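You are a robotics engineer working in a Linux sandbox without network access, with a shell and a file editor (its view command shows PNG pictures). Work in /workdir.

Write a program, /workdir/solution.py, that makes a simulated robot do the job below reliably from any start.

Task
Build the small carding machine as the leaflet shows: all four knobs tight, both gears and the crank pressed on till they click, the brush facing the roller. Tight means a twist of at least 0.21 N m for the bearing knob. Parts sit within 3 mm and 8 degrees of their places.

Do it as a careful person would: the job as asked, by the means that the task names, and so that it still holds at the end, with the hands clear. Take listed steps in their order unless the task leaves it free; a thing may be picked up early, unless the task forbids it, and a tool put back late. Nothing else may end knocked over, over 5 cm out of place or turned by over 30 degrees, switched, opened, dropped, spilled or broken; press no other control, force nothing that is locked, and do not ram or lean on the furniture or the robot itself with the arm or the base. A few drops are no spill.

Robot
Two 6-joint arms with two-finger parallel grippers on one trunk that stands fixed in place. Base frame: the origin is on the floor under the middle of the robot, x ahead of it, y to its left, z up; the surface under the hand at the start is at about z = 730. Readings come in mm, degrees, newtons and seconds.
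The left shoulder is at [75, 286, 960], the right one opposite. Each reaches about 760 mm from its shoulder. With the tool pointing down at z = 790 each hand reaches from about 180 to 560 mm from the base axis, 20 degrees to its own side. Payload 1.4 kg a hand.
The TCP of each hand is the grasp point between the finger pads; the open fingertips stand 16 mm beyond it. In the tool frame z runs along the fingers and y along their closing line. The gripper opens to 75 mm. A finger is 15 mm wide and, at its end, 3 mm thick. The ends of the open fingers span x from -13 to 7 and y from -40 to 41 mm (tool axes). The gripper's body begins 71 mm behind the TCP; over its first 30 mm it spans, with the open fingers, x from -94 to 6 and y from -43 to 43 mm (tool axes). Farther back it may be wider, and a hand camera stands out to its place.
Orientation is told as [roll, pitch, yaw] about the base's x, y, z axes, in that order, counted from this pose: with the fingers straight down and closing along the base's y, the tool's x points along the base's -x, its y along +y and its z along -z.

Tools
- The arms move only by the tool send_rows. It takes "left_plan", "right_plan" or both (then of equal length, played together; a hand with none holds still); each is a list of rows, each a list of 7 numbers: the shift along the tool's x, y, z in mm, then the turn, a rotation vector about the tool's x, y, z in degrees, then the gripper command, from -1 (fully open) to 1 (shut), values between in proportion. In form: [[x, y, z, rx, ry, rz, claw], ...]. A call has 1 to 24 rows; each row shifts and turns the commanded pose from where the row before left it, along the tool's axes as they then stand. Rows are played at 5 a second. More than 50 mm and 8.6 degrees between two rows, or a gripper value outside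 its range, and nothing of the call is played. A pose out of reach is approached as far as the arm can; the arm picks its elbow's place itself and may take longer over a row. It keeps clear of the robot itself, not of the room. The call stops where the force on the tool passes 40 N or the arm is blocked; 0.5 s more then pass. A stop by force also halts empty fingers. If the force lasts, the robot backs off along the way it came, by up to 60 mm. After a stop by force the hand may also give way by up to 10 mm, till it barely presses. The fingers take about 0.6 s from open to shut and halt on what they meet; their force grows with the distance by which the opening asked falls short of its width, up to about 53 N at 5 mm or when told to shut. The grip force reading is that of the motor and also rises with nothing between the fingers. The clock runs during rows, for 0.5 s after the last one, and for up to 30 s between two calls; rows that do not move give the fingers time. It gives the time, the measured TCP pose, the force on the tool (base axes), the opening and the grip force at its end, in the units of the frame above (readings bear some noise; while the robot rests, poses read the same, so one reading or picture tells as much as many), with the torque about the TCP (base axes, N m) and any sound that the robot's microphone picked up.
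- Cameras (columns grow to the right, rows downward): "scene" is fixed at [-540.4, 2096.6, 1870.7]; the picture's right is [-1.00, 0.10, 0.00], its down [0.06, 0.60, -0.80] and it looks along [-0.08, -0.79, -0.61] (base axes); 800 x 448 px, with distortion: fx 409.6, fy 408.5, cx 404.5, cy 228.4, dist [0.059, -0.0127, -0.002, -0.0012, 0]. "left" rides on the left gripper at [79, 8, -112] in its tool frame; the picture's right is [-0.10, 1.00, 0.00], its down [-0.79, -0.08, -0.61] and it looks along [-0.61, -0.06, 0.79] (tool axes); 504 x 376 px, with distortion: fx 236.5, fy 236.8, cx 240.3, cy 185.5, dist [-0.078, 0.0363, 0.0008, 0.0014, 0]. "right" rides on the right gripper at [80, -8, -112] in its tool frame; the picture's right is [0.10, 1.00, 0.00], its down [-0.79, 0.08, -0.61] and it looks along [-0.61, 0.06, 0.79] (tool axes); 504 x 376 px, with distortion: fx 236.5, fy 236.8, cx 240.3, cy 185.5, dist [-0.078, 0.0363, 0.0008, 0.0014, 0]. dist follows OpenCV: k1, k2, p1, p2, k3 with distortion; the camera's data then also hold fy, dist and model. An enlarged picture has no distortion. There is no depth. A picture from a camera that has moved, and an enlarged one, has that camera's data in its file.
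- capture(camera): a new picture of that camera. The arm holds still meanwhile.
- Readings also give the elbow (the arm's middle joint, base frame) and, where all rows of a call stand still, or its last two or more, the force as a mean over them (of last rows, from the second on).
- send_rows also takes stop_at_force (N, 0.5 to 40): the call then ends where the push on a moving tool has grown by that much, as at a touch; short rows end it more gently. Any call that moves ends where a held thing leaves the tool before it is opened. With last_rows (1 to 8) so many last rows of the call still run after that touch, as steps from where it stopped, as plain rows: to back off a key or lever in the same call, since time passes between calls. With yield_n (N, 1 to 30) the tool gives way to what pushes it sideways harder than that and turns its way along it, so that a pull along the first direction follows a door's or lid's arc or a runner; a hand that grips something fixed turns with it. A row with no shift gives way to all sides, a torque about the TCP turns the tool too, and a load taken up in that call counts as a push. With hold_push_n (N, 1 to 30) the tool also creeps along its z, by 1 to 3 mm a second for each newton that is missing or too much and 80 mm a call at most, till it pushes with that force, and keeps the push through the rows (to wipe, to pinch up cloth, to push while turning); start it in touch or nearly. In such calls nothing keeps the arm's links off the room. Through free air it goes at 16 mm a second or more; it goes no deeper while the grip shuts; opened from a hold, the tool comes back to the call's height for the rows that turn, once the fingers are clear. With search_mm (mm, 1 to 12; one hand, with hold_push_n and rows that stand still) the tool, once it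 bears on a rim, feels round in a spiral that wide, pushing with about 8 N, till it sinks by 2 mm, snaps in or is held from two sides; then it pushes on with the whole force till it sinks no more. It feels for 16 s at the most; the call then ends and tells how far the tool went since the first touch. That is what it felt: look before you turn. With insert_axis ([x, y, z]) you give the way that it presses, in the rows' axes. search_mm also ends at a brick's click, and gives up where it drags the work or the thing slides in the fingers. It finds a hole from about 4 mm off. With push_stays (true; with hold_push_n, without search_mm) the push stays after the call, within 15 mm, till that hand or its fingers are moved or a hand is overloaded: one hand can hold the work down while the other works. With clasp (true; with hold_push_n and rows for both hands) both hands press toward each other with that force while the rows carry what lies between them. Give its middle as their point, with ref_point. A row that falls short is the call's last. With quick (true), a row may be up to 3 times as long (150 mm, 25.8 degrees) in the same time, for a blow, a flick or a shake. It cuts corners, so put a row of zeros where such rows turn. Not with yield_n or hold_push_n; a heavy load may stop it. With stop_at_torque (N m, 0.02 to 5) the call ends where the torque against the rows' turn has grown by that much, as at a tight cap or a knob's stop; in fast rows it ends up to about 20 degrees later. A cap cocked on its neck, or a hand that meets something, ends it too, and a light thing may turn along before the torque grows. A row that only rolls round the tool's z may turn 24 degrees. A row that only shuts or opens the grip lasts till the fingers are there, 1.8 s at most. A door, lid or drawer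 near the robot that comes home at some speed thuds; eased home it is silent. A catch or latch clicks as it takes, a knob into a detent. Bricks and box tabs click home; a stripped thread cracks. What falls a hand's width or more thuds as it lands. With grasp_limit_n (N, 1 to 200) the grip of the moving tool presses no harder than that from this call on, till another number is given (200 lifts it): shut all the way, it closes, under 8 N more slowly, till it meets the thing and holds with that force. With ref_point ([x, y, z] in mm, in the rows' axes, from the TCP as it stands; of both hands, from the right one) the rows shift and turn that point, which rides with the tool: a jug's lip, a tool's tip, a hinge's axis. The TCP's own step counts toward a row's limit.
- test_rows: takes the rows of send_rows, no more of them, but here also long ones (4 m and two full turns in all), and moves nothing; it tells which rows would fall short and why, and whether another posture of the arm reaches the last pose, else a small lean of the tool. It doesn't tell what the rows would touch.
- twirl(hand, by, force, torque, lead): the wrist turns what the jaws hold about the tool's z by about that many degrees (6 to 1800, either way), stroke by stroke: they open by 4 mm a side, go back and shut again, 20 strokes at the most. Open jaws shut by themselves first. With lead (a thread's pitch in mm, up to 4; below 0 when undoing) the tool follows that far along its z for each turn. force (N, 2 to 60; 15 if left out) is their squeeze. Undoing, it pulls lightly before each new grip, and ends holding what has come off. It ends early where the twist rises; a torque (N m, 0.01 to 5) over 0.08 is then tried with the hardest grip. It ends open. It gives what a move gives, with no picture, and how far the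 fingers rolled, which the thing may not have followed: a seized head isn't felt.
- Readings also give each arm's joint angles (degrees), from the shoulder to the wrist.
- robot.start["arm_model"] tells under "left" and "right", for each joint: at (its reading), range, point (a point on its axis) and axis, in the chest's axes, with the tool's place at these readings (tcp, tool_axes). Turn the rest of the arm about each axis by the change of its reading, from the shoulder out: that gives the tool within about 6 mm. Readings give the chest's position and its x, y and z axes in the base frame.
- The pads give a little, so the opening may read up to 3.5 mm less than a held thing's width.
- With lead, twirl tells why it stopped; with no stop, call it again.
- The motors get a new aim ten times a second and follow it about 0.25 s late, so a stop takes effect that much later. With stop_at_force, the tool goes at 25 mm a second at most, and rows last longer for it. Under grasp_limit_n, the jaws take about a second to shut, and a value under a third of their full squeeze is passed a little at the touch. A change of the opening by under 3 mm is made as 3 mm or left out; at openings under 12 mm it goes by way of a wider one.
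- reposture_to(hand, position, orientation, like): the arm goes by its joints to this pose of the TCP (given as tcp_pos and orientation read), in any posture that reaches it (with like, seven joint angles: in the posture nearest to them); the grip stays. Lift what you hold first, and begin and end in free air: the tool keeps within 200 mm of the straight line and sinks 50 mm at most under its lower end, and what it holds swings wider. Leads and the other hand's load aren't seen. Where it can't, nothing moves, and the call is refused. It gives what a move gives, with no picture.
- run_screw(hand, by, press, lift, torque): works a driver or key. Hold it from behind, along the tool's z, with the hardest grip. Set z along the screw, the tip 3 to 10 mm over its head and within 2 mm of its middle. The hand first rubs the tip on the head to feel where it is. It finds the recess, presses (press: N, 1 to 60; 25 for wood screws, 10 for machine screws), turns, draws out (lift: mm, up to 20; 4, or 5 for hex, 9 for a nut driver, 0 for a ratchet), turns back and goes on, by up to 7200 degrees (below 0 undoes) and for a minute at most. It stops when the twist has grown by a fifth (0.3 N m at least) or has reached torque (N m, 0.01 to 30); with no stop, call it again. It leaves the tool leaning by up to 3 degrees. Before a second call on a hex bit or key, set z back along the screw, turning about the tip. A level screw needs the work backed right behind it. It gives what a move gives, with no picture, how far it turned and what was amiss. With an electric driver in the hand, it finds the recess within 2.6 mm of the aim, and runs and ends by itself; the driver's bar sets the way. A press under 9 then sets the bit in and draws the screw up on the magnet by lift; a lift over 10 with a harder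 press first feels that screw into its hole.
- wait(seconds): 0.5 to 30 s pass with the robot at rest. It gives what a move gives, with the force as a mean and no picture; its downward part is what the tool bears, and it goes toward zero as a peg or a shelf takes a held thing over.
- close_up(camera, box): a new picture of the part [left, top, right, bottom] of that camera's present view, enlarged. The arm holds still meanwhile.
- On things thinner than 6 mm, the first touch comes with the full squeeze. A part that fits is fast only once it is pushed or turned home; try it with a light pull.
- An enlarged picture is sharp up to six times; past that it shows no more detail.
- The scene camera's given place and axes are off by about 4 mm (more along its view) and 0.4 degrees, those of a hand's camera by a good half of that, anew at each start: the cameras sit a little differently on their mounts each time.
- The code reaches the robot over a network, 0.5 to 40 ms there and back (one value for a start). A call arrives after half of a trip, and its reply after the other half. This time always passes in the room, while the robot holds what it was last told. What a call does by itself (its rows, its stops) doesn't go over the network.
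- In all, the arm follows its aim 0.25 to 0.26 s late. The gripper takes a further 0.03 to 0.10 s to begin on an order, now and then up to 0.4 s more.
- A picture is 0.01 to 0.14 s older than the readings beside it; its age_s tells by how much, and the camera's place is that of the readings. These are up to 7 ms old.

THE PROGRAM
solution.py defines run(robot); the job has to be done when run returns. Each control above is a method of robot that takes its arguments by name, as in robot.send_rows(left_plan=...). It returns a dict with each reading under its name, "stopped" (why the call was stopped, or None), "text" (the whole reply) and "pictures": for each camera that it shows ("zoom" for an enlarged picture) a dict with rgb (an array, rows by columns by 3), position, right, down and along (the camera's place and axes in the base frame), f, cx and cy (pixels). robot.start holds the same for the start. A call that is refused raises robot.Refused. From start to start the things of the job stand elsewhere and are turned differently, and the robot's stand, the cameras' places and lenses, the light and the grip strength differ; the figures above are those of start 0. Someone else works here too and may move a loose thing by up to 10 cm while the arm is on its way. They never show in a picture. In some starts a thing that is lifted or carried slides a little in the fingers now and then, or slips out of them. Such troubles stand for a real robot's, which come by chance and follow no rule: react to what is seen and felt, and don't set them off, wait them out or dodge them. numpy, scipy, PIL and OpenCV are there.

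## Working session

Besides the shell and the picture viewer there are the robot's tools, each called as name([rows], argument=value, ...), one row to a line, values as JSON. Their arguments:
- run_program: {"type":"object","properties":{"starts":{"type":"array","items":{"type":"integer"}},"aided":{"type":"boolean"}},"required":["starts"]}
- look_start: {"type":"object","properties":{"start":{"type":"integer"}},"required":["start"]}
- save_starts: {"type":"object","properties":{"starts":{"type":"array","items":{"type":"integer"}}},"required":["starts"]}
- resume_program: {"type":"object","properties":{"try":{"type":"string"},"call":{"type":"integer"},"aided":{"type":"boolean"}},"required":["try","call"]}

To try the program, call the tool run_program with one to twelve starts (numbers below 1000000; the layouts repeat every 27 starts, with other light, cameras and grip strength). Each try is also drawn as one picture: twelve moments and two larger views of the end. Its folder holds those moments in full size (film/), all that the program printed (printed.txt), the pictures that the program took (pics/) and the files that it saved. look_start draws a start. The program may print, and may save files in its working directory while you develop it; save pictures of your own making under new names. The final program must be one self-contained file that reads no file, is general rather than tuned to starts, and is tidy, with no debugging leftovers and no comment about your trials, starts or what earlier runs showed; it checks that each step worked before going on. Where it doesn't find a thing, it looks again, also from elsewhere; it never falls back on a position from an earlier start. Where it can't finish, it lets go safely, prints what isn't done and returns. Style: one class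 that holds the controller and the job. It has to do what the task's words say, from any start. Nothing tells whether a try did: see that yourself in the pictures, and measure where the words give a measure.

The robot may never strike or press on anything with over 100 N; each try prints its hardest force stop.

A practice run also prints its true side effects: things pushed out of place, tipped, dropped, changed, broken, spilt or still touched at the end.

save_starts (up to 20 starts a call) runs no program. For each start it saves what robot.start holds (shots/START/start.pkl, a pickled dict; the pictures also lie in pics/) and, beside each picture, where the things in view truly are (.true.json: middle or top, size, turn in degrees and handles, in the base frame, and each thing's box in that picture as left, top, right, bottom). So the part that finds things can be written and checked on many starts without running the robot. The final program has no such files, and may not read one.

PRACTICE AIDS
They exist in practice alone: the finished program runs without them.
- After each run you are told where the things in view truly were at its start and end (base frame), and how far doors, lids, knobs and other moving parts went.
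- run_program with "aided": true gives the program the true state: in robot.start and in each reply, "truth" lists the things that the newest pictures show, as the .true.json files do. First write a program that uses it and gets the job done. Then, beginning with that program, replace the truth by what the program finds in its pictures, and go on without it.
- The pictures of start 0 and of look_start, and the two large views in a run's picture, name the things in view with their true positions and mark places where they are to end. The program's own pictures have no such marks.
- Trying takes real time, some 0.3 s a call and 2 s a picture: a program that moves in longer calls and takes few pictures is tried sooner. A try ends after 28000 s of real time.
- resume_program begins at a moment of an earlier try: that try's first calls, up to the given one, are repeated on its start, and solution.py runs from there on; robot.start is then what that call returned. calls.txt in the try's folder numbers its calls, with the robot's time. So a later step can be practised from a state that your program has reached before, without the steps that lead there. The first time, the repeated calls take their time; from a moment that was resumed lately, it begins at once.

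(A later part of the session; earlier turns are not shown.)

```bash
cd /workdir; cat dev/src/a_geometry.py dev/src/b_shapes.py dev/src/c_kit.py
```

```text
"""Builds the small carding machine with two arms and their hand cameras.

Every thing on the bench is described by boxes and rods. A Kalman filter fits their edges to the
pictures, and so keeps both the places of the things and the errors of the arms' readings up to date.
Grips and paths are chosen against the same shapes. Lengths are in mm, angles in degrees.
"""
import contextlib
import itertools
from types import SimpleNamespace

import cv2
import numpy as np
from scipy.ndimage import gaussian_filter1d, maximum_filter1d
from scipy.spatial import ConvexHull
from scipy.spatial.distance import cdist
from scipy.spatial.transform import Rotation

X, Y, Z = np.eye(3)
DOWN = np.diag([-1.0, 1.0, -1.0])
CUBE = np.array(list(itertools.product((-1.0, 1.0), repeat=3)))


# ---------------------------------------------------------------- poses

def spin(axis, degrees):
    """Rotation matrices about coordinate axis 0, 1 or 2."""
    angle = np.radians(degrees)
    i, j = (axis + 1) % 3, (axis + 2) % 3
    R = np.zeros(np.shape(angle) + (3, 3))
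    R[..., axis, axis] = 1
    R[..., i, i] = R[..., j, j] = np.cos(angle)
    R[..., j, i] = np.sin(angle)
    R[..., i, j] = -np.sin(angle)
    return R


def pose(p=(0, 0, 0), R=np.eye(3)):
    T = np.zeros(np.broadcast_shapes(np.shape(p)[:-1], np.shape(R)[:-2]) + (4, 4))
    T[..., :3, :3], T[..., :3, 3], T[..., 3, 3] = R, p, 1
    return T


def inverse(T):
    R = np.swapaxes(T[..., :3, :3], -1, -2)
    return pose(-(R @ T[..., :3, 3:])[..., 0], R)


def carry(T, points):
    """Points (n, 3) moved by one pose or by a stack of poses."""
    return np.asarray(points, float) @ np.swapaxes(T[..., :3, :3], -1, -2) + T[..., None, :3, 3]


def turning(vector):
    return Rotation.from_rotvec(vector, degrees=True).as_matrix()


def nudged(T, change):
    """The pose shifted by change[:3] and turned about its own origin by change[3:]."""
    change = np.asarray(change, float)
    return pose(T[..., :3, 3] + change[..., :3], turning(change[..., 3:]) @ T[..., :3, :3])


def shifted(T, shift):
    return pose(T[..., :3, 3] + shift, T[..., :3, :3])


def difference(A, B):
    """The change that nudges pose A into pose B."""
    turn = Rotation.from_matrix(B[..., :3, :3] @ np.swapaxes(A[..., :3, :3], -1, -2))
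    return np.concatenate([B[..., :3, 3] - A[..., :3, 3], turn.as_rotvec(degrees=True)], -1)


def length(v):
    return np.sqrt((np.asarray(v) ** 2).sum(-1))


def unit(v):
    return v / np.maximum(length(v), 1e-9)[..., None]


def grid(*values):
    return [g.ravel() for g in np.meshgrid(*values, indexing='ij')]


def twists(origin, axes=np.eye(3)):
    """Columns: motion at the base origin for unit shifts along, then unit turns about, the axes."""
    turns = np.radians(axes.T)
    return np.block([[axes, np.cross(origin, turns).T], [np.zeros((3, 3)), turns.T]])


# ---------------------------------------------------------------- arms

SIDE = {'left': 1, 'right': -1}
OTHER = {'left': 'right', 'right': 'left'}
JOINT_LOW = np.array([-148, -88, 2, -88, 2, -118.0])
JOINT_HIGH = np.array([173, 118, 175, 88, 178, 118.0])
SHOULDER = np.array([60, 300, 960.0])
SHOULDER_OUT, UPPER_ARM, FOREARM, WRIST = 20, 264, np.array([245, 0, 60.0]), 74
WRIST_TO_TCP = np.array([44, 0, 166.3])
FULL_OPENING = 75
STIFFNESS = np.radians([80, 80, 80, 10, 10, 10])  # N m for each degree that a joint is held off its aim


def forward(hand, q):
    """Tool poses for joint angles (..., 6), with a point on each joint's axis and those axes."""
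    side, q = SIDE[hand], np.moveaxis(np.asarray(q, float), -1, 0)
    swing = spin(2, -side * q[0])
    upper = swing @ spin(1, q[1])
    fore = upper @ spin(1, q[2] - 90)
    pitch = fore @ spin(1, q[3])
    yaw = pitch @ spin(2, side * (q[4] - 90))
    R = yaw @ spin(0, -side * q[5]) @ spin(1, 90)
    base = SHOULDER * [1, side, 1] + 0 * swing[..., 0]
    shoulder = base + SHOULDER_OUT * swing[..., 0]
    elbow = shoulder + UPPER_ARM * upper[..., 2]
    wrist = elbow + fore @ FOREARM
    centre = wrist + WRIST * pitch[..., 0]
    points = np.stack([base, shoulder, elbow, wrist, centre, centre], -2)
    across = swing[..., 1]
    axes = np.stack([-side * swing[..., 2], across, across, across, side * pitch[..., 2], -side * yaw[..., 0]], -2)
    return pose(centre + R @ WRIST_TO_TCP, R), points, axes


def backward(hand, T):
    """Joint angles for tool poses, and how much room (about mm) is left to the limits of the arm."""
    side, R = SIDE[hand], T[..., :3, :3]
    centre = T[..., :3, 3] - R @ WRIST_TO_TCP - SHOULDER * [1, side, 1]
    swing = np.degrees(np.arctan2(centre[..., 1], centre[..., 0]))
    M = spin(2, -swing) @ R @ spin(1, -90)
    pitch = np.arctan2(-M[..., 2, 0], M[..., 0, 0])
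    yaw = np.degrees(np.arcsin(np.clip(M[..., 1, 0], -1, 1)))
    roll = np.degrees(np.arctan2(-M[..., 1, 2], M[..., 1, 1]))
    out = length(centre[..., :2]) - SHOULDER_OUT - WRIST * np.cos(pitch)
    up = centre[..., 2] + WRIST * np.sin(pitch)
    span, a, b = np.hypot(out, up), UPPER_ARM, length(FOREARM)
    lean = np.degrees(np.arctan2(out, up) - np.arccos(np.clip((a * a + span ** 2 - b * b) / (2 * a * span), -1, 1)))
    bend = np.degrees(np.arccos(np.clip((span ** 2 - a * a - b * b) / (2 * a * b), -1, 1))
                      + np.arctan2(FOREARM[2], FOREARM[0]))
    q = np.stack([-side * swing, lean, bend, np.degrees(pitch) - lean - bend + 90, 90 + side * yaw, -side * roll], -1)
    return q, np.minimum(a + b - span, slack(q))


def slack(q):
    """How much room (about mm) joint angles leave to the stretched arm and to the joints' limits."""
    free = np.minimum(q - JOINT_LOW, JOINT_HIGH - q) - [6, 6, 0, 6, 20, 6]
    bend = np.radians(q[..., 2]) - np.arctan2(FOREARM[2], FOREARM[0])
    return np.minimum((UPPER_ARM + length(FOREARM)) * (1 - np.cos(np.maximum(bend, 0) / 2)), 4 * free.min(-1))


def weight_torques(hand, q):
    """Rough torque (N m) of the arm's own weight about each joint."""
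    tool, points, axes = forward(hand, q)
    links = (points[..., 1:5, :] + points[..., 2:6, :]) / 2
    centres = np.concatenate([links, carry(tool, [[-35, 0, -90]])], -2)
    newtons = np.array([14, 10, 4.5, 4, 7.0])
    beyond = np.arange(5) >= np.arange(6)[:, None] - 1
    arms = ((centres[..., None, :, :] - points[..., None, :]) * (newtons * beyond)[..., None]).sum(-2)
    return (np.cross(arms, -Z) * axes).sum(-1) / 1000


def hand_outline(opening):
    """Convex pieces of a hand in its tool frame, as corner points."""
    finger = np.array([[7.5, 0, 17], [7.5, 4, 17], [-7.5, 0, 17], [-7.5, 4, 17], [8, 0, -66], [8, 27, -66],
                       [8, 25, -48], [-58, 0, -41], [-58, 20, -41], [-58, 0, -66]]) + [0, opening / 2 - 0.5, 0]
    knuckle = np.array(list(itertools.product((-95, -50), (opening / 2 - 12, opening / 2 + 20), (-52, -66))))
    body = np.array(list(itertools.product((-95, 8), (-48, 48), (-62, -100))))
    return [finger, finger * [1, -1, 1], knuckle, knuckle * [1, -1, 1], body]


def hand_spheres():
    """Spheres (x, y, z, radius, finger side) that fill a shut hand in its tool frame."""
    rows = [(14, 1.8, (-5, 0, 5)), (7, 2.4, (-10, -3, 4.5)), (-1, 3.2, (-17, -7, 4)), (-10, 4.2, (-24, -15, -6, 3)),
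            (-22, 6.5, (-33, -21, -10, 1)), (-36, 9.5, (-43, -28, -14, -2)), (-52, 12.5, (-50, -35, -20, -5))]
    spheres = [(x, side * r, z, r, side) for z, r, xs in rows for x in xs for side in (1, -1)]
    spheres += [(x, side * 6, -63, 13, side) for x in (-82, -66) for side in (1, -1)]
    spheres += [(x, y, -78, 16, 0) for x in (-79, -55, -31, -8) for y in (-29, 0, 29)]
    spheres += [(-44, 0, z, 32, 0) for z in (-110, -140, -170, -195)] + [(-81, 0, -102, 19, 0)]
    spheres += [(x, 0, -125, 12, 0) for x in (0, 20, 40, 60)] + [(89, y, -122, 17, 0) for y in (-8, 8)]
    return np.array(spheres, float)


HAND_SPHERES = hand_spheres()


def hand_centres(opening):
    return HAND_SPHERES[:, :3] + np.multiply.outer(opening, HAND_SPHERES[:, 4:] * Y / 2)


def arm_spheres(hand, q):
    """Centres and radii of spheres round the links, from the wrist back to the shoulder."""
    _, points, axes = forward(hand, q)
    shoulder, elbow, wrist, centre = (points[..., k, :] for k in (1, 2, 3, 4))
    centres = [centre + 72 * SIDE[hand] * axes[..., 4, :]] + [wrist + s * (centre - wrist) for s in (0, 0.6)]
    centres += [wrist + s * (elbow - wrist) for s in (0.25, 0.5, 0.75, 1)]
    centres += [elbow + s * (shoulder - elbow) for s in (0.25, 0.5, 0.75)]
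    return np.stack(centres, -2), np.array([44, 44, 44, 42, 45, 50, 55, 50, 50, 50.0])


# ---------------------------------------------------------------- shapes

# The tones of each stuff where it faces the light, where it is in shade, and their spread.
STUFFS = {
    'board': ((4.61, -0.09, 0.15), (4.00, -0.07, 0.14), (0.25, 0.035, 0.03)),
    'bench': ((4.89, 0.35, 0.54), (4.40, 0.38, 0.56), (0.22, 0.05, 0.09)),
    'oak': ((5.09, 0.27, 0.49), (4.62, 0.34, 0.59), (0.26, 0.07, 0.07)),
    'pale': ((5.29, 0.13, 0.33), (4.71, 0.24, 0.44), (0.25, 0.065, 0.06)),
    'cream': ((5.43, 0.03, 0.18), (4.93, 0.13, 0.30), (0.22, 0.05, 0.08)),
    'brown': ((4.57, 0.36, 0.31), (3.92, 0.37, 0.39), (0.26, 0.055, 0.06)),
    'red': ((4.65, 0.84, 0.32), (4.07, 0.85, 0.40), (0.30, 0.11, 0.08)),
    'yellow': ((4.85, 0.25, 1.00), (4.61, 0.29, 1.29), (0.30, 0.07, 0.28)),
    'brass': ((4.95, 0.23, 0.80), (4.07, 0.38, 1.09), (0.36, 0.13, 0.25)),
    'black': ((4.35, 0.05, 0.06), (3.65, 0.08, 0.13), (0.36, 0.055, 0.055)),
    'steel': ((5.05, 0.08, 0.10), (4.60, 0.18, 0.27), (0.33, 0.08, 0.12)),
    'card': ((5.02, -0.06, 0.02), (4.65, 0.01, 0.09), (0.28, 0.045, 0.045)),
    'label': ((4.50, -0.10, 0.30), (4.10, -0.22, 0.43), (0.35, 0.12, 0.10)),
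    'hole': ((4.30, 0.30, 0.45), (3.30, 0.30, 0.45), (0.55, 0.20, 0.30)),
    'any': ((5.00, 0.15, 0.20), (4.20, 0.25, 0.35), (0.70, 0.30, 0.40)),
}
STUFF = {name: k for k, name in enumerate(STUFFS)}
STUFF_TONES, STUFF_SPREAD = np.split(np.float32(list(STUFFS.values())), [2], axis=1)
UNMIX = np.float32(np.linalg.cholesky(np.linalg.inv([[1, -0.3, -0.3], [-0.3, 1, 0.55], [-0.3, 0.55, 1]])))
BOARD_COLOUR = np.array([90, 100, 85.0])


def tones(rgb):
    """Brightness and two hues of colours, on a logarithmic scale."""
    r, g, b = np.moveaxis(np.log(np.asarray(rgb, np.float32) + 10), -1, 0)
    return np.stack([(r + g + b) / 3, r - g, g - b], -1)


def mismatch(tone, stuff):
    """Squared distances of tones from a stuff in the light and in shade (the last axis)."""
    off = (tone[..., None, :] - STUFF_TONES[stuff]) / STUFF_SPREAD[stuff]
    return (np.square(off.reshape(-1, 3) @ UNMIX) @ np.ones(3, np.float32)).reshape(off.shape[:-1])


def box(stuff, x, y, z, fillet=0.8, sharp=1.0):
    """A box between the limits x, y, z; sharp tells how far its edges can be trusted (0: not drawn)."""
    low, high = np.array([x, y, z], float).T
    return SimpleNamespace(stuff=STUFF[stuff], axis=-1, low=low, high=high, fillet=fillet, sharp=sharp)


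def rod(stuff, axis, centre, radius, ends, fillet=0.4, sharp=1.0):
    """A cylinder along a coordinate axis; centre holds the other two coordinates."""
    limits = [(c - radius, c + radius) for c in centre]
    limits.insert(axis, ends)
    shape = box(stuff, *limits, fillet, sharp)
    shape.axis = axis
    return shape


def mark(at):
    """Limits of a shape without thickness, such as a label or the mouth of a hole."""
    return at - 0.05, at + 0.05


def edge_samples(shape):
    """Yields each edge as points, tangents, the normals of its two faces, and the radius it is rounded to."""
    middle, half = (shape.low + shape.high) / 2, (shape.high - shape.low) / 2
    flat = half.min() < 0.2
    fillet = 0 if flat else shape.fillet
    axes = np.eye(3)

    def along(a):
        count = int(np.clip(2 * half[a] / 0.8, 2, 200))
        return middle + np.outer(np.linspace(-1, 1, count) * max(half[a] - fillet - 0.6, 0.1), axes[a])

    if shape.axis < 0:
        for a, s, t in itertools.product(range(3), (-1, 1), (-1, 1)):
            i, j = (a + 1) % 3, (a + 2) % 3
            if half[a] < 1 or (half[i] < 0.2 and s < 0) or (half[j] < 0.2 and t < 0):
                continue
            m, n = s * axes[i], t * axes[j]
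            points = along(a) + m * (half[i] - fillet) + n * (half[j] - fillet)
            if flat:
                m = n = m if half[j] < 0.2 else n
            yield points, axes[a], m, n, fillet
        return
    a, i, j = shape.axis, (shape.axis + 1) % 3, (shape.axis + 2) % 3
    angle = np.linspace(0, 2 * np.pi, int(np.clip(8 * half[i], 24, 200)), endpoint=False)
    outward = np.outer(np.cos(angle), axes[i]) + np.outer(np.sin(angle), axes[j])
    for end in (1,) if flat else (1, -1):
        points = middle + outward * (half[i] - fillet) + end * axes[a] * (half[a] - fillet)
        yield points, np.cross(axes[a], outward), outward, outward if flat else end * axes[a], fillet
    if half[a] > 1:
        for way in (1, -1):
            yield along(a), way * axes[a], np.zeros(3), np.zeros(3), half[i]


def skin_samples(shape, spacing):
    """Yields each face as points, their normals and the area that each stands for."""
    middle, half = (shape.low + shape.high) / 2, (shape.high - shape.low) / 2
    cells = np.clip(np.rint(2 * half / spacing), 1 if shape.axis < 0 else 2, 60)
    for a, side in itertools.product(range(3), (-1, 1)):
        spots = np.stack(grid(*[[side] if k == a else (2 * np.arange(n) + 1) / n - 1 for k, n in enumerate(cells)]), 1)
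        normals = np.tile(side * np.eye(3)[a], (len(spots), 1))
        if shape.axis >= 0:
            radial = spots * (np.arange(3) != shape.axis)
            spots += unit(radial) * np.abs(radial).max(1, keepdims=True) - radial
            normals = normals if a == shape.axis else unit(radial)
        yield middle + spots * half, normals, np.full(len(spots), 4 * half.prod() / half[a] / len(spots))


def make_model(shapes, guises=(np.eye(3),), **traits):
    """Tables of a rigid thing's shapes, edges and skin; guises are turns after which it looks much the same."""
    model = SimpleNamespace(shapes=shapes, guises=guises, **traits)
    low, high = np.array([s.low for s in shapes]), np.array([s.high for s in shapes])
    model.middle, model.half = (low + high) / 2, (high - low) / 2
    model.stuff = np.array([s.stuff for s in shapes])
    model.round = np.array([(np.arange(3) != s.axis) & (s.axis >= 0) for s in shapes], float)
    model.radius = (model.half * model.round).max(1)
    model.solid = model.half.min(1) > 0.2
    model.centre, model.extent = (low.min(0) + high.max(0)) / 2, (high.max(0) - low.min(0)) / 2
    edges = [(k, s, *edge) for k, s in enumerate(shapes) if s.sharp for edge in edge_samples(s)]
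    columns = []
    for number, (k, shape, points, tangent, m, n, radius) in enumerate(edges):
        step = length(points[1] - points[0])
        vectors = [np.broadcast_to(v, points.shape) for v in (points, tangent, m, n)]
        numbers = (radius, step, shape.sharp, k, number, np.arange(len(points)))
        columns.append(vectors + [np.broadcast_to(v, len(points)) for v in numbers])
    names = 'point tangent first second radius step sharp shape edge place'.split()
    model.edges = {name: np.concatenate(column) for name, column in zip(names, zip(*columns))}
    beside = distance(model, model.edges['point'] + 1.2 * model.edges['first'])
    inlaid = (model.edges['radius'] > 0) | (model.edges['sharp'] == 1) | (beside < 0.3)
    model.edges = {name: column[inlaid] for name, column in model.edges.items()}
    model.hull = np.concatenate([
        (points + radius * (m + n))[np.unique(np.linspace(0, len(points) - 1, len(points) // 10 + 2).astype(int))]
        for s, solid in zip(shapes, model.solid) if solid for points, _, m, n, radius in edge_samples(s) if m.any()])
    model.hull = model.hull[np.unique(np.rint(model.hull / 2), axis=0, return_index=True)[1]]
    coloured = [s for s, solid in zip(shapes, model.solid) if s.stuff == STUFF['board']
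                or solid and s.stuff not in (STUFF['any'], STUFF['bench'])]
    spacing = np.sqrt(sum(area.sum() for s in coloured for _, _, area in skin_samples(s, 99)) / 400)
    faces = [(*face, np.full(len(face[0]), s.stuff)) for s in coloured for face in skin_samples(s, spacing)]
    point, normal, area, stuff = map(np.concatenate, zip(*faces))
    bare = distance(model, point + 0.5 * normal) > 0
    model.skin = SimpleNamespace(point=point[bare], normal=normal[bare], area=area[bare], stuff=stuff[bare])
    model.cloud = np.r_[model.hull[::len(model.hull) // 150 + 1], model.skin.point[::5]]
    return model


def cast(model, origin, rays):
    """For rays from one origin: how many ray lengths ahead each shape is entered (inf: missed)."""
    offset = origin - model.middle
    with np.errstate(all='ignore'):
        slope = 1 / np.where(np.abs(rays) < 1e-9, 1e-9, rays)[:, None]
        centre, spread = -offset * slope, model.half * np.abs(slope)
        enter, leave = (centre - spread).max(2), (centre + spread).min(2)
        a, b = rays ** 2 @ model.round.T, rays @ (offset * model.round).T
        root = np.sqrt(b * b - a * ((offset ** 2 * model.round).sum(1) - model.radius ** 2))
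        enter = np.where(model.radius > 0, np.maximum(enter, (-b - root) / a), enter)
        leave = np.where(model.radius > 0, np.minimum(leave, (-b + root) / a), leave)
        return np.where((enter < leave) & (enter > 0), enter, np.inf)


def distance(model, points, beyond=90.0):
    """Signed distance of points (n, 3) to the solid shapes of a model, as far as it is less than beyond."""
    nearest = np.full(len(points), beyond)
    x, y, z = np.ascontiguousarray(points.T)
    for k in np.flatnonzero(model.solid):
        middle, half = model.middle[k], model.half[k]
        near = np.flatnonzero((np.abs(z - middle[2]) < half[2] + beyond) & (np.abs(y - middle[1]) < half[1] + beyond)
                              & (np.abs(x - middle[0]) < half[0] + beyond))
        offset = points[near] - middle
        gap = np.abs(offset) - half
        if model.radius[k]:
            gap = np.stack([length(offset * model.round[k]) - model.radius[k], gap[:, model.round[k].argmin()]], 1)
        nearest[near] = np.minimum(nearest[near], length(np.maximum(gap, 0)) + np.minimum(gap.max(1), 0))
    return nearest


# ---------------------------------------------------------------- the kit

def bench_shapes():
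    """The board with its holders and what stands round it, from the middle of the board's top."""
    shapes = [
        box('board', (-165, 165), (-440, 440), mark(0)),
        box('bench', (-165, 165), (-440, 440), (-9, 0), sharp=0),
        box('bench', (-200, 600), (-570, 1000), (-45, -9), sharp=0),
        box('any', (198, 420), (-225, 238), (-9, 71), sharp=0),
        box('any', (206, 420), (-212, 212), (71, 130), sharp=0),
        box('any', (245, 420), (-212, 212), (130, 200), sharp=0),
        box('any', (290, 420), (-212, 212), (200, 340), sharp=0),
        box('any', (-900, 600), (-700, -620), (-700, 900), sharp=0),
        box('pale', (-66, -44), (-6, 16), (0, 52)),
        box('pale', (-70, -40), (-140, -110), (0, 26.5)),
        box('hole', (-61, -49), (-131, -119), mark(26.5)),
        box('pale', (-53.5, -28.5), (-297, -263), (0, 22)),
    ]
    shapes += [box('pale', x, (208, 300), (0, 27)) for x in ((-76.5, -71.5), (-58.5, -53.5))]
    shapes += [box('pale', x, (-220.5, -180), (0, 9.5)) for x in ((-66.5, -61.5), (-48.5, -43.5))]
    for x, (y, z) in itertools.product(((44, 52), (128, 136)), ((257.5, 55), (-262.5, 25))):
        shapes.append(box('pale', x, (y - 14, y + 14), (0, z)))
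        shapes += [box('pale', x, ends, (z, z + 6)) for ends in ((y - 14, y - 5.5), (y + 5.5, y + 14))]
    shapes += [rod('pale', 2, (-130, y), 7, (0, 8), sharp=0) for y in (-90, -140, -190, -240)]
    return shapes


def frame_shapes():
    """The machine's base, from the point on the board under the middle of its four studs."""
    shapes = [
        box('black', (-50, 50), (-148, 183), (0, 8), sharp=0),
        box('oak', (-52, 52), (-150, 185), (8, 22), fillet=2),
        box('oak', (-20, 20), (85, 160), (22, 48)),
        box('pale', (-14, 14), (-144, -116), (22, 62)),
        box('hole', (-6, 6), (-136, -124), mark(62)),
        box('pale', (34, 50), (164, 180), (22, 74)),
        rod('hole', 2, (42, 172), 2.4, mark(74)),
        box('label', mark(-49), (-131, -59), (38, 51)),
    ]
    shapes += [box('oak', (x - 9, x + 9), (-148, 124), (22, 66)) for x in (-40, 40)]
    shapes += [rod('steel', 2, at, 3, (66, 113), fillet=1.5) for at in itertools.product((-40, 40), (-108, 108))]
    shapes += [rod('brass', 2, (0, y), 3.5, (48, 57), fillet=2) for y in (95, 150)]
    return shapes


def bar_shapes(stuff, height, notched):
    """A bearing block or cap from its middle, lying along y; notched is +1 for notches on top."""
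    top = height / 2
    shapes = [box(stuff, (-9, 9), (-121, 121), (-top, top))]
    shapes += [rod('hole', 2, (0, y), 3.5, mark(z)) for y in (-108, 108) for z in (-top, top)]
    for y in (-40.5, 40.5):
        shapes.append(box(stuff, (-9, 9), (y - 5.4, y + 5.4), mark(notched * top), sharp=0.5))
        shapes += [rod(stuff, 0, (y, notched * top), 5.4, mark(x), sharp=0.5) for x in (-9, 9)]
    return shapes


def chute_shapes():
    shapes = [box('cream', (-26, 26), (-56, 56), (0, 6))]
    shapes += [box('cream', x, (-56, 56), (6, 20)) for x in ((-26, -22), (22, 26))]
    return shapes + [rod('hole', 2, (0, y), 3.9, mark(z)) for y in (-27.5, 27.5) for z in (0, 6)]


def roller_shapes(radius, tip):
    """A roller from the middle of its drum, with the long end of its axle toward -x."""
    return [rod('card', 0, (0, 0), radius + 4, (-24, 24), sharp=0), rod('pale', 0, (0, 0), radius, (-27, 27), fillet=1.5),
            rod('brass', 0, (0, 0), 12.8, mark(-27)), rod('steel', 0, (0, 0), 5, (-54, 52)),
            rod('steel', 0, (0, 0), 3.5, (-tip, -54), fillet=1)]


def gear_shapes(radius):
    shapes = [rod('yellow', 0, (0, 0), radius, (-5, 5), sharp=0.3)]
    for x in (-5, 5):
        shapes += [rod('brass', 0, (0, 0), 7.8, mark(x), sharp=0.5), rod('hole', 0, (0, 0), 4.6, mark(1.02 * x))]
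    return shapes


def crank_shapes():
    """The crank from the middle of its hub, with the arm up and the handle toward -x."""
    return [rod('black', 0, (0, 0), 11.5, (-6, 6)), box('black', (-4.5, 3), (-6.7, 6.7), (0, 62), fillet=1.5),
            rod('pale', 0, (0, 55.5), 8.2, (-42.5, -5), fillet=5, sharp=0.6)]


def knob_shapes():
    return [rod('brass', 2, (0, 0), 7.3, (0, 21)), rod('black', 2, (0, 0), 14, (21, 33), fillet=1, sharp=0.5),
            rod('brass', 2, (0, 0), 6.6, mark(33)), rod('hole', 2, (0, 0), 3.9, mark(33.1))]


def washer_shapes():
    return [rod('brass', 2, (0, 0), 10.9, (0, 4))] + [rod('hole', 2, (0, 0), 4.1, mark(z)) for z in (0, 4)]


def pick_shapes():
    """The batt pick from the lower end of its handle."""
    return [rod('brown', 2, (0, 0), 7.1, (0, 54), fillet=4, sharp=0.6), rod('steel', 2, (0, 0), 1.5, (-50, 0))]


def brush_shapes():
    """The brush from the root of its peg, with the bristles toward +y."""
    return [box('red', (-5.3, 5.3), (-5.3, 5.3), (-26, 0)), box('red', (-24, 24), (-8, 7.7), (0, 50), fillet=1.5),
            box('black', (-20.5, 20.5), (7.7, 31.5), (9, 30.5), sharp=0.3)]


MODELS = {
    'bench': make_model(bench_shapes()),
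    'frame': make_model(frame_shapes()),
    'block': make_model(bar_shapes('pale', 16, 1), spin(1, [0, 90, 180, 270])),
    'cap': make_model(bar_shapes('brown', 14, -1), spin(1, [0, 90, 180, 270])),
    'chute': make_model(chute_shapes(), spin(1, [0, 180])),
    'small roller': make_model(roller_shapes(18, 65), spin(2, [0, 180])),
    'large roller': make_model(roller_shapes(48, 78), spin(2, [0, 180])),
    'washer': make_model(washer_shapes()),
    'knob': make_model(knob_shapes()),
    'large gear': make_model(gear_shapes(60.5)),
    'small gear': make_model(gear_shapes(22)),
    'crank': make_model(crank_shapes()),
    'pick': make_model(pick_shapes()),
    'brush': make_model(brush_shapes()),
}

TRUNK = make_model([rod('black', 2, (0, 0), 75, (0, 1800)), box('black', (-300, 173), (-440, 440), (794, 862)),
                    rod('black', 2, (60, 300), 64, (862, 1020)), rod('black', 2, (60, -300), 64, (862, 1020))])

BOARD_HEIGHT = 739
FRAME_HOME = pose([95, -15, 0])

# Where the board's holders keep their parts.
HOLDERS = [('small roller', (90, -262.5, 29)), ('large roller', (90, 257.5, 59)), ('large gear', (-65, 253.3, 59.5)),
           ('small gear', (-55, -200.5, 20.5)), ('crank', (-41, -280, 11.5)), ('pick', (-55, 5, 52))]
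LOOSE = ['chute', 'brush'] + 2 * ['block'] + 2 * ['cap'] + 4 * ['knob']
HOLDERS += [('washer', (-130, y, 8)) for y in (-90, -140, -190, -240)]
```

```bash
cd /workdir; cat dev/src/c_kit2.py dev/src/d_state.py dev/src/e_vision.py
```

```text
# ---------------------------------------------------------------- grips and seats

SPARE = 10  # by so much the fingers stand wider than the part before and after a grip
BACK_OFF = 32  # from so far behind the grip the hand comes in
HOVER = 12  # so far short of the first touch a part is lined up with its seat
KNOB_OPENING = 42  # the fingers swing back round a knob at this width
PITCH = 1.0
TWIST = 0.35  # N m at which a knob is left; it is tight from 0.21 on
FEEL = 2.5  # N with which a part feels for its seat
STRADDLE = 13  # the fingers' width when they press a part along an axle
HANDOVER = 8  # what passing a part from hand to hand costs when grips are compared


def pinch(spot, axis, width, depths, cost=0.0, both_ways=False):
    """Grips that close along a coordinate axis on a spot, from all round; depth is the spot's z in the tool."""
    square = np.roll(np.eye(3), axis - 1, 0)
    return [(pose(spot, square @ spin(1, pitch) @ spin(2, roll)) @ pose(-depth * Z), width, cost + 0.3 * (depth - depths[0]))
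            for pitch in range(0, 360, 10) for roll in (0, 180)[:1 + both_ways] for depth in depths]


def make_grips(kind, turns, *pinches):
    """All grips on a part. Those that differ only by one of the part's own symmetries form a family."""
    model = MODELS[kind]
    tool, width, cost = map(np.array, zip(*itertools.chain(*pinches)))
    centres = carry(tool, hand_centres(width + 5))
    gap = distance(model, centres.reshape(-1, 3)).reshape(len(tool), -1) - HAND_SPHERES[:, 3]
    fits, count = np.flatnonzero(gap.min(1) > 1), len(turns)
    return SimpleNamespace(tool=(turns[:, None] @ tool[fits]).reshape(-1, 4, 4), width=np.tile(width[fits], count),
                           cost=np.tile(cost[fits], count), turns=turns)


def symmetries(axis, step, flip=None):
    """Turns about an axis, and also upside down about the point flip."""
    turns = pose(R=spin(axis, np.arange(0, 360, step)))
    if flip is None:
        return turns
    return np.concatenate([turns, turns @ pose(flip, spin((axis + 1) % 3, 180)) @ inverse(pose(flip))])


def bar_grips(kind, height):
    places = [(0, 0, 18), (25, 0, 18), (55, 0, 18), (80, 0, 18), (0, 2, height), (65, 2, height), (88, 2, height)]
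    return make_grips(kind, symmetries(2, 180), *[pinch((0, y, 0), axis, width, (11.5, 15), (y / 45) ** 2, True)
                                                  for y, axis, width in places])


def roller_grips(kind, radii, width, tip):
    return make_grips(kind, symmetries(0, 20), *[pinch((0, 0, r), 0, width, (8,), 0, True) for r in radii],
                      pinch((tip, 0, 0), 1, 7, (8,), 6))


GRIPS = {
    'block': bar_grips('block', 16),
    'cap': bar_grips('cap', 14),
    'chute': make_grips('chute', symmetries(2, 180), *[pinch((0, y, 13), 0, 52, (10,), y / 40, True) for y in (0, 22, 44)],
                        *[pinch((24, y, 15), 0, 4, (12,), 3, True) for y in (-25, 0, 25)]),
    'small roller': roller_grips('small roller', (13.5, 16), 60, -60),
    'large roller': roller_grips('large roller', (24, 36), 54, -66),
    'washer': make_grips('washer', symmetries(2, 20, 2 * Z), pinch((0, 0, 2), 1, 21.8, (11, 13, 15))),
    'knob': make_grips('knob', symmetries(2, 15), pinch((0, 0, 27), 1, 28, (8, 12)), pinch((0, 0, 9), 1, 14.6, (10,), 4)),
    'large gear': make_grips('large gear', symmetries(0, 20, 0 * Z), pinch((0, 0, 36), 0, 10, (8,)), pinch((0, 0, 48), 0, 10, (8,), 1)),
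    'small gear': make_grips('small gear', symmetries(0, 20, 0 * Z), pinch((0, 0, 0), 1, 43, (10, 13)), pinch((0, 0, 15), 0, 10, (10,))),
    'crank': make_grips('crank', symmetries(0, 360), pinch((0, 0, 0), 1, 23, (11,), 0, True), pinch((-1, 0, 32), 1, 13.4, (10,), 0, True),
                        pinch((-1, 0, 32), 0, 7.5, (8,), 1, True), pinch((-25, 0, 55.5), 1, 16.4, (8,), 3, True)),
    'pick': make_grips('pick', symmetries(2, 15), pinch((0, 0, 36), 1, 14.2, (6, 11)), pinch((0, 0, 16), 1, 14.2, (6, 11), 1)),
    'brush': make_grips('brush', symmetries(2, 360), *[pinch((0, 0, z), 0, 48, (8, 12), 0, True) for z in (14, 38)],
                        *[pinch((x, 0, 42), 1, 15.7, (10,), 2, True) for x in (-14, 0, 14)],
                        *[pinch((0, 0, -14), axis, 10.6, (10,), 3, True) for axis in (0, 1)]),
}


def seat(name, kind, place, entry, spots, way=Z, turns=(np.eye(3),), rest=0, axle=None):
    """A part's place on the frame. Its spots meet the frame when it is still entry short of there, along way."""
    return SimpleNamespace(name=name, kind=kind, poses=pose(place, np.array(turns)), entry=entry, way=way, rest=rest, axle=axle,
                           spots=np.array(spots, float), part=None)


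def leaflet():
    """The seats in the order in which they are filled."""
    rails = {'far': 40, 'near': -40}
    studs = {f'{rail} {end}': (x, y) for rail, x in rails.items() for end, y in (('left', 108), ('right', -108))}
    return [
        seat('feed chute', 'chute', (0, 122.5, 48), 9, [(0, -27.5, 0), (0, 27.5, 0)]),
        *[seat(f'{rail} block', 'block', (x, 0, 74), 47, [(0, -108, -8), (0, 108, -8)]) for rail, x in rails.items()],
        seat('large roller', 'large roller', (0, -40.5, 82), 6, [(-40, 0, -5), (40, 0, -5)]),
        seat('small roller', 'small roller', (0, 40.5, 82), 6, [(-40, 0, -5), (40, 0, -5)]),
        *[seat(f'{rail} cap', 'cap', (x, 0, 89), 31, [(0, -108, -7), (0, 108, -7)]) for rail, x in rails.items()],
        *[seat(f'{stud} washer', 'washer', (*at, 96), 17, [(0, 0, 0)]) for stud, at in studs.items()],
        *[seat(f'{stud} knob', 'knob', (*at, 100), 13, [(0, 0, 0)], rest=6) for stud, at in studs.items()],
        seat('large gear', 'large gear', (-59, 40.5, 82), 10.5, [(5, 0, 0)], -X, axle=4),
        seat('small gear', 'small gear', (-59, -40.5, 82), 24, [(5, 0, 0)], -X, axle=3),
        seat('crank', 'crank', (-71, -40.5, 82), 13, [(6, 0, 0)], -X, spin(0, np.arange(0, 360, 30)), axle=3),
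        seat('pick', 'pick', (42, 172, 74), 50, [(0, 0, -50)]),
        seat('brush', 'brush', (0, -130, 62), 26, [(0, 0, -26)]),
    ]
# ---------------------------------------------------------------- the controller and the job

# An arm's part of the filter state: joint offsets, joint play, joint flex per N m, arm mount, camera mount.
OFFSET, PLAY, FLEX, BASE, MOUNT = (slice(k, k + 6) for k in range(0, 30, 6))
PLAY_DOUBT = np.array([0.12, 0.08, 0.08, 0.13, 0.13, 0.15])
USUAL_FLEX = np.array([0, 0.05, 0.05, 0.5, 0.7, 0.7])
ARM_DOUBT = np.r_[[2.0] * 6, PLAY_DOUBT, 0.4 * USUAL_FLEX + 0.001, [3.0] * 3, [1.2] * 3, [1.6] * 3, [0.3] * 3]


TRIES = 6  # how often a seat is tried before the job is given up
FOUND = 0.55  # the share of its edges that must show for a thing to count as seen
SLIP = np.array([1.2, 0.15, 1.2, 0.4, 2.5, 0.4])  # how a held part may have moved in the fingers between two looks


class Trouble(Exception):
    """A step did not go as planned."""


class CardingMachineBuilder:
    def __init__(self, robot):
        self.robot = robot
        self.reading = robot.start
        self.random = np.random.default_rng(0)
        self.things = []
        self.bench = self.frame = None
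        self.seats = leaflet()
        self.cov = np.zeros((0, 0))
        self.arms = {}
        for hand in SIDE:
            lens = robot.start['pictures'][hand]
            read = self.read_pose(hand)
            self.arms[hand] = SimpleNamespace(
                slot=self.new_slot(ARM_DOUBT), errors=np.zeros(len(ARM_DOUBT)), lens=lens, gain=np.ones(3),
                mount=inverse(read) @ self.picture_pose(lens), aim=read, sag=np.zeros(6), claw=-1.0, load=None, width=0.0,
                joints=self.read_joints(hand))

    # ------------------------------------------------------------ what is believed

    def new_slot(self, doubt):
        start = len(self.cov)
        self.cov = np.pad(self.cov, (0, len(doubt)))
        self.cov[start:, start:] = np.diag(np.square(doubt))
        return slice(start, len(self.cov))

    def add_thing(self, kind, parent, local, doubt):
        """Enter a thing that rides on parent: a thing, a hand's name, or None for the room."""
        thing = SimpleNamespace(kind=kind, model=MODELS[kind], parent=parent, local=local, slot=self.new_slot(doubt),
                                lost=False, checked=True, support=0.0, mass=0.0, evidence=0.0)
        self.things.append(thing)
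        return thing

    def believe(self, thing, parent, local, doubt):
        """Replace what is known of a thing's place."""
        thing.parent, thing.local, thing.lost = parent, local, False
        self.cov[thing.slot] = self.cov[:, thing.slot] = 0
        self.loosen(thing, doubt)

    def loosen(self, thing, doubt, pivot=None):
        """Add doubt along and about the parent's axes; the turns are about the pivot or the thing's origin."""
        spread = np.diag(np.array(doubt, float))
        if pivot is not None:
            spread[:3, 3:] = np.cross(np.radians(spread[3:, 3:]), thing.local[:3, 3] - pivot).T
        self.cov[thing.slot, thing.slot] += spread @ spread.T

    def read_pose(self, hand):
        R = Rotation.from_euler('xyz', self.reading[hand + '_orientation'], degrees=True).as_matrix()
        return pose(self.reading[hand + '_tcp_pos'], R @ DOWN)

    def read_joints(self, hand):
        return np.delete(self.reading[hand + '_joint angles'], 2)

    def opening(self, hand):
        return self.reading[hand + '_width']

    @staticmethod
    def picture_pose(picture):
        u, _, vt = np.linalg.svd(np.column_stack([picture['right'], picture['down'], picture['along']]))
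        return pose(picture['position'], u @ vt)

    def joint_error(self, hand, q):
        errors = self.arms[hand].errors
        return errors[OFFSET] + errors[PLAY] + (USUAL_FLEX + errors[FLEX]) * weight_torques(hand, q)

    def base_error(self, hand):
        shoulder = pose(SHOULDER * [1, SIDE[hand], 1])
        return nudged(shoulder, self.arms[hand].errors[BASE]) @ inverse(shoulder)

    def tool_at(self, hand, q):
        return self.base_error(hand) @ forward(hand, q)[0]

    def joints_for(self, hand, tools):
        """True joint angles for true tool poses, and the room that is left, also to what the robot reads."""
        q, room = backward(hand, inverse(self.base_error(hand)) @ tools)
        return q, np.minimum(room, slack(q - self.arms[hand].errors[OFFSET]))

    def joints(self, hand):
        q = self.read_joints(hand)
        return q + self.joint_error(hand, q)

    def where(self, what):
        """The true pose of a thing or of a hand's tool."""
        if what is None:
            return np.eye(4)
        if isinstance(what, str):
            read, true = forward(what, [self.read_joints(what), self.joints(what)])[0]
            return self.base_error(what) @ true @ inverse(read) @ self.read_pose(what)
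        return self.where(what.parent) @ what.local

    def sensitivity(self, what):
        """How a thing or a tool moves with each entry of the filter state, as twists."""
        M = np.zeros((6, len(self.cov)))
        if isinstance(what, str):
            _, points, axes = forward(what, self.joints(what))
            each = np.radians(np.c_[np.cross(points, axes), axes]).T
            flex = each * weight_torques(what, self.read_joints(what))
            M[:, self.arms[what].slot] = np.c_[each, each, flex, twists(points[0]), np.zeros((6, 6))]
        elif what is not None:
            parent = self.where(what.parent)
            M = self.sensitivity(what.parent)
            M[:, what.slot] = twists((parent @ what.local)[:3, 3], parent[:3, :3])
        return M

    def camera(self, hand):
        arm = self.arms[hand]
        return self.where(hand) @ nudged(arm.mount, arm.errors[MOUNT])

    def camera_sensitivity(self, hand):
        M = self.sensitivity(hand)
        M[:, self.arms[hand].slot][:, MOUNT] = twists(self.camera(hand)[:3, 3], self.where(hand)[:3, :3])
        return M

    def correct(self, change):
        for arm in self.arms.values():
            arm.errors = arm.errors + change[arm.slot]
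        for thing in self.things:
            if change[thing.slot].any():
                thing.local = nudged(thing.local, change[thing.slot])

    def snapshot(self):
        return self.cov.copy(), [a.errors for a in self.arms.values()], [t.local for t in self.things]

    def restore(self, snapshot):
        self.cov = snapshot[0].copy()
        for arm, errors in zip(self.arms.values(), snapshot[1]):
            arm.errors = errors
        for thing, local in zip(self.things, snapshot[2]):
            thing.local = local

    def take_reading(self, reply):
        """Keep a move's readings. What was learned of a joint's play fades as that joint turns."""
        self.reading = reply
        for hand, arm in self.arms.items():
            q = self.read_joints(hand)
            travel = np.abs(q - arm.joints)
            keep = np.exp(-travel / 6 - travel.max() / 30)
            arm.joints = q
            play = np.arange(len(self.cov))[arm.slot][PLAY]
            arm.errors = arm.errors.copy()
            arm.errors[PLAY] *= keep
            self.cov[play] *= keep[:, None]
            self.cov[:, play] *= keep
            self.cov[play, play] += (1 - keep ** 2) * PLAY_DOUBT ** 2

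    # ------------------------------------------------------------ seeing

    def prepare_view(self, hand, picture):
        """A picture with its colours balanced, and a mask of what the hands cover."""
        rgb = (picture['rgb'] * self.arms[hand].gain).astype(np.float32)
        view = SimpleNamespace(hand=hand, rgb=rgb, f=picture['f'], blurred={}, on_bench=None,
                               centre=np.array([picture['cx'], picture['cy']]), size=np.array(rgb.shape[1::-1]))
        view.covered = np.zeros(rgb.shape[:2], np.uint8)
        to_camera = inverse(self.camera(hand))
        for owner in SIDE:
            pieces = [carry(to_camera @ self.where(owner), p) for p in hand_outline(self.opening(owner))]
            if owner != hand:
                centres, radii = self.arm_shape(owner, self.joints(owner))
                ring = spin(2, np.arange(0, 360, 45)) @ X
                pieces += [c + 1.1 * r * ring for c, r in zip(carry(to_camera, centres), radii) if c[2] > r > 10]
            for piece in pieces:
                if piece[:, 2].max() > 10:
                    corners = self.project(view, np.maximum(piece, [-np.inf, -np.inf, 10]))
                    cv2.fillConvexPoly(view.covered, cv2.convexHull(corners.astype(np.int32)), 1)
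        view.covered = cv2.dilate(view.covered, np.ones((5, 5), np.uint8))
        return view

    def balance(self, hand, picture):
        """Set a camera's colour gains by the green of the board."""
        tone = tones(picture['rgb'])
        green = (tone[..., 1] < 0) & (tone[..., 2] - tone[..., 1] > 0.12) & (np.abs(tone[..., 0] - 4.55) < 0.55)
        if green.mean() > 0.02:
            self.arms[hand].gain = BOARD_COLOUR / np.median(picture['rgb'][green], axis=0)

    def keep(self, view):
        """Tie a view to the bench, so that it stays of use when the arm has moved on."""
        view.on_bench = inverse(self.where(self.bench)) @ self.camera(view.hand)
        return view

    def eye(self, view):
        return self.camera(view.hand) if view.on_bench is None else self.where(self.bench) @ view.on_bench

    @staticmethod
    def project(view, points):
        return view.f * points[..., :2] / np.maximum(points[..., 2:], 1) + view.centre

    @staticmethod
    def in_view(view, pixels):
        inside = ((pixels > 2) & (pixels < view.size - 3)).all(-1)
        column, row = np.moveaxis(np.where(inside[..., None], pixels, 0).astype(int), -1, 0)
        return inside & (view.covered[row, column] == 0)

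    def first_hits(self, origin, rays, own=None, own_shapes=None, without=()):
        """How far along each ray the known things are met, and the stuff met there."""
        depth, stuff = cast(TRUNK, origin, rays).min(1), np.full(len(rays), STUFF['any'])
        ways = unit(rays)
        for thing in self.things:
            if thing.lost or any(thing is t for t in without):
                continue
            T, model = self.where(thing), thing.model
            middle = carry(T, [model.centre])[0] - origin
            near = np.flatnonzero(middle @ middle - (ways @ middle) ** 2 < model.extent @ model.extent)
            if len(near):
                enter = cast(model, (origin - T[:3, 3]) @ T[:3, :3], rays[near] @ T[:3, :3])
                if thing is own:
                    enter[np.arange(len(near)), own_shapes[near]] = np.inf
                first = enter.min(1)
                nearer = first < depth[near]
                depth[near[nearer]] = first[nearer]
                stuff[near[nearer]] = model.stuff[enter.argmin(1)[nearer]]
        return depth, stuff

    def outline(self, view, thing, spacing):
        """Points along the edges of a thing that the view should show, about spacing pixels apart."""
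        camera, T, edges = self.eye(view), self.where(thing), thing.model.edges
        relative = inverse(camera) @ T
        point = carry(relative, edges['point'])
        pixel = self.project(view, point)
        stride = np.maximum(spacing * point[:, 2] / view.f / edges['step'], 1)
        chosen = (point[:, 2] > 25) & ((edges['place'] + stride / 2) % stride < 1)
        chosen &= (np.abs(pixel - view.size / 2) < view.size).all(1)
        if not chosen.any():
            return None
        point, e = point[chosen], {name: column[chosen] for name, column in edges.items()}
        tangent, first, second = (e[name] @ relative[:3, :3].T for name in ('tangent', 'first', 'second'))
        sight = unit(point)
        outward = unit(np.cross(tangent, sight))
        outward *= np.where((outward * (first + second)).sum(1) < 0, -1, 1)[:, None]
        facing = -np.stack([(first * sight).sum(1), (second * sight).sum(1)])
        limb, flat = length(first) == 0, e['radius'] == 0
        crease = (facing.min(0) > 0.08) & ~flat
        graze = np.where(limb, np.minimum(e['radius'] / length(point), 1), 0)[:, None]
        point = point + e['radius'][:, None] * np.where(crease[:, None], unit(first + second), outward - graze * sight)
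        pixel = self.project(view, point)
        shown = (limb | flat | (facing.max(0) > 0.03)) & self.in_view(view, pixel)
        shown &= length(np.cross(tangent, sight)) > 0.15
        if not shown.any():
            return None
        point, tangent, outward, pixel, crease = (v[shown] for v in (point, tangent, outward, pixel, crease))
        e = {name: column[shown] for name, column in e.items()}
        scale = view.f / point[:, 2]
        beside = point + outward * (2 / scale + 0.2)[:, None]
        depth, behind = self.first_hits(camera[:3, 3], beside @ camera[:3, :3].T, thing, e['shape'])
        shown = (1 - depth) * length(point) < np.where(e['radius'] == 0, 0.6, 1.5) + 4 / scale
        way = unit(self.project(view, point + 0.1 * tangent) - pixel)
        normal = way[:, ::-1] * [1, -1]
        normal *= np.sign(((self.project(view, beside) - pixel) * normal).sum(1))[:, None]
        gradient = np.c_[normal, -(normal * point[:, :2]).sum(1) / point[:, 2]] * scale[:, None] @ camera[:3, :3].T
        inner = thing.model.stuff[e['shape']]
        outer = np.where(crease, inner, behind)
        contrast = length((STUFF_TONES[inner] - STUFF_TONES[outer]).mean(1) * [1, 1.5, 1.5])
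        found = dict(pixel=pixel, normal=normal, scale=scale, inner=inner, outer=outer, edge=e['edge'], shape=e['shape'], point=carry(camera, point),
                     sharp=e['sharp'], worth=np.minimum(e['sharp'] + 0.3, 1) * np.clip(0.25 + contrast, 0, 1),
                     lever=np.c_[gradient, np.cross(carry(camera, point), gradient)])
        return SimpleNamespace(**{name: v[shown] for name, v in found.items()}) if shown.sum() > 2 else None

    @staticmethod
    def edge_profiles(view, line, step):
        """How much the picture looks like each expected edge, at 41 places across it."""
        if step not in view.blurred:
            view.blurred[step] = cv2.GaussianBlur(view.rgb, (0, 0), max(0.6 * step, 0.5))
        across = np.arange(-24, 25)[:, None] * step * line.normal[:, None]
        colours = 0
        for aside in (-1.5, 0, 1.5):
            at = (line.pixel + aside * max(step, 1) * line.normal[:, ::-1] * [1, -1])[:, None] + across
            at = at.astype(np.float32)
            colours = colours + cv2.remap(view.blurred[step], at[..., 0], at[..., 1], cv2.INTER_LINEAR,
                                          borderMode=cv2.BORDER_REPLICATE) / 3
        fine = step < 1
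        slope = length(gaussian_filter1d(np.sqrt(colours + 8), 1.7 if fine else 1, axis=1, order=1))[:, 4:-4]
        slope *= 2 if fine else 1
        reach = 4 if fine else 2
        tone = tones(colours)
        inner = np.exp(-mismatch(tone[:, 4 - reach:45 - reach], line.inner[:, None]).min(-1) / 16)
        outer = np.exp(-mismatch(tone[:, 4 + reach:45 + reach], line.outer[:, None]).min(-1) / 16)
        likeness = slope ** 2 / (slope ** 2 + 0.3 ** 2) * (0.1 + 0.9 * inner) * (0.3 + 0.7 * outer)
        peak = np.zeros(slope.shape, bool)
        peak[:, 1:-1] = (slope[:, 1:-1] > slope[:, :-2]) & (slope[:, 1:-1] >= slope[:, 2:])
        peak &= slope > 0.4 * maximum_filter1d(slope, 9, axis=1)
        before, after = np.roll(slope, 1, 1), np.roll(slope, -1, 1)
        between = 0.5 * (before - after) / np.minimum(before - 2 * slope + after, -1e-6)
        return likeness * peak, (np.arange(-20, 21) + np.clip(between, -0.5, 0.5)) * step

    def gather(self, views, things, spacing):
        """The outlines of things in views, each with the pixels it moves by per entry of the state."""
        lines = []
        for view in views:
            seeing = self.camera_sensitivity(view.hand) if view.on_bench is None else self.sensitivity(self.bench)
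            for thing in things:
                line = self.outline(view, thing, spacing)
                if line:
                    line.view, line.thing = view, thing
                    line.J = line.lever @ (self.sensitivity(thing) - seeing)
                    lines.append(line)
        return lines

    def rough_fit(self, lines, step, start):
        """The change of state, among those the filter finds plausible, that lays most edges on the picture's."""
        J, worth = (np.concatenate([getattr(line, name) for line in lines]) for name in ('J', 'worth'))
        likeness = np.concatenate([self.edge_profiles(line.view, line, step)[0] for line in lines])
        used = np.flatnonzero(J.any(0))
        values, vectors = np.linalg.eigh(self.cov[np.ix_(used, used)])
        root = vectors * np.sqrt(np.maximum(values, 0))
        moves = J[:, used] @ root
        power, ways = np.linalg.eigh(moves.T @ moves / len(J))
        power, ways = np.sqrt(np.maximum(power[-10:], 1e-9)) / step, ways[:, -10:]
        moves = moves @ ways / step
        origin = ways.T @ np.linalg.lstsq(root, start[used], rcond=1e-6)[0]
        best, rows = np.zeros((1, len(power))), 41 * np.arange(len(J))
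        for spread, blur in ((9, 3), (4, 2.5), (2.5, 2), (1.5, 1.5), (1, 1.2), (0.6, 1), (0.3, 1)):
            score = gaussian_filter1d(likeness, blur, axis=1, mode='constant') * 2.5 * blur
            score = np.minimum(score, 1)
            score = (score - score.mean(1, keepdims=True)) * worth[:, None]
            score[:, [0, -1]] = 0
            jitter = self.random.normal(size=(400, len(power))) * np.minimum(spread / power, 0.35 * np.sqrt(spread))
            tries = np.r_[best, best[self.random.integers(len(best), size=400)] + jitter]
            places = np.clip(np.rint(tries @ moves.T).astype(int) + 20, 0, 40)
            merit = score.ravel()[rows + places].sum(1) - 0.004 * worth.sum() * ((tries + origin) ** 2).sum(1)
            best = tries[np.argsort(-merit)[:25]]
        change = np.zeros(len(self.cov))
        change[used] = root @ ways @ best[0]
        return change

    def fine_fit(self, lines, start, widths):
        """Least squares on the nearest edges. Gives the change of state and the information gained."""
        J, sharp, scale = (np.concatenate([getattr(line, name) for line in lines]) for name in ('J', 'sharp', 'scale'))
        likeness, place = map(np.concatenate, zip(*[self.edge_profiles(line.view, line, 0.5) for line in lines]))
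        edge = np.concatenate([1000 * k + line.edge for k, line in enumerate(lines)])
        owner = edge // 1000
        change, rows, used = np.zeros(len(self.cov)), np.arange(len(J)), np.flatnonzero(J.any(0))
        flaw = (0.3 ** 2 + (0.15 * scale) ** 2) / sharp ** 2
        trust = np.ones(len(lines))
        for width in widths:
            tolerance = np.sqrt(width ** 2 + flaw)[:, None]
            fit = likeness * np.exp(-0.5 * ((place - (J @ change)[:, None]) / tolerance) ** 2)
            nearest = fit.argmax(1)
            hit = fit[rows, nearest]
            for k, line in enumerate(lines):
                found = np.minimum(hit[owner == k] / 0.5, 1)
                line.mass, line.hits = line.worth.sum(), line.worth @ found
                line.evidence = (line.worth / (1 + np.bincount(line.edge)[line.edge] / 8)) @ (found - 0.4)
                trust[k] = np.clip((line.hits / line.mass - 0.25) / 0.2, 0.02, 1)
            hit = np.minimum(hit / 0.5, 1) ** 2 * trust[owner]
            weight = hit / (0.5 ** 2 + (1 + np.bincount(edge, hit)[edge] / 3) * flaw)
            weighted = J[:, used].T * weight
            information = weighted @ J[:, used]
            pull = weighted @ place[rows, nearest] + information @ start[used]
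            gain = self.cov[:, used] @ np.linalg.inv(np.eye(len(used)) + information @ self.cov[np.ix_(used, used)])
            change = gain @ pull - start
        return change, gain @ information @ self.cov[used]

    def match(self, views, things):
        """Fit things to views together. Gives the share of their edges that was found, and how many were due."""
        lines = self.gather(views, things, 12)
        if not lines:
            return 0.0, 0.0
        J = np.concatenate([line.J for line in lines])
        spread = np.percentile(np.sqrt(((J @ self.cov) * J).sum(1)), 80)
        total = np.zeros(len(self.cov))
        steps = [s for s in (8, 4, 2, 1) if spread > 3.5 * s] + [0.5] * int(spread > 1.5)
        for step in steps:
            change = self.rough_fit(lines, step, total)
            self.correct(change)
            total += change
            lines = self.gather(views, things, 9) or lines
        for widths in ((2.5, 2, 1.5), (1.5, 1, 1)):
            lines = self.gather(views, things, 5) or lines
            change, learned = self.fine_fit(lines, total, widths)
            self.correct(change)
            total += change
        self.cov = self.cov - (learned + learned.T) / 2
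        for thing in things:
            own = [line for line in lines if line.thing is thing]
            thing.mass = sum(line.mass for line in own)
            thing.support = sum(line.hits for line in own) / max(thing.mass, 1e-9)
            thing.evidence = sum(line.evidence for line in own)
        mass = sum(line.mass for line in lines)
        return sum(line.hits for line in lines) / mass, mass

    def doubt(self, thing):
        """How far (mm) a thing's outline may be off on its parent."""
        variance = np.diag(self.cov)[thing.slot]
        return np.sqrt(variance[:3].sum() + variance[3:].sum() * np.radians(length(thing.model.extent)) ** 2 / 3)

    def absorb(self, views):
        """Update all beliefs by new views: first on what is well known, then thing by thing."""
        present = [t for t in self.things if not t.lost]
        for thing in present:
            thing.support = thing.mass = 0.0
        firm = [t for t in present if t.parent is None or (self.doubt(t) < 3 and not isinstance(t.parent, str))]
        for group in [firm] + [[t] for t in present if not any(t is f for f in firm)]:
            before = self.snapshot()
            support, mass = self.match(views, group)
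            if support < 0.45 or mass < 5:
                self.restore(before)
```

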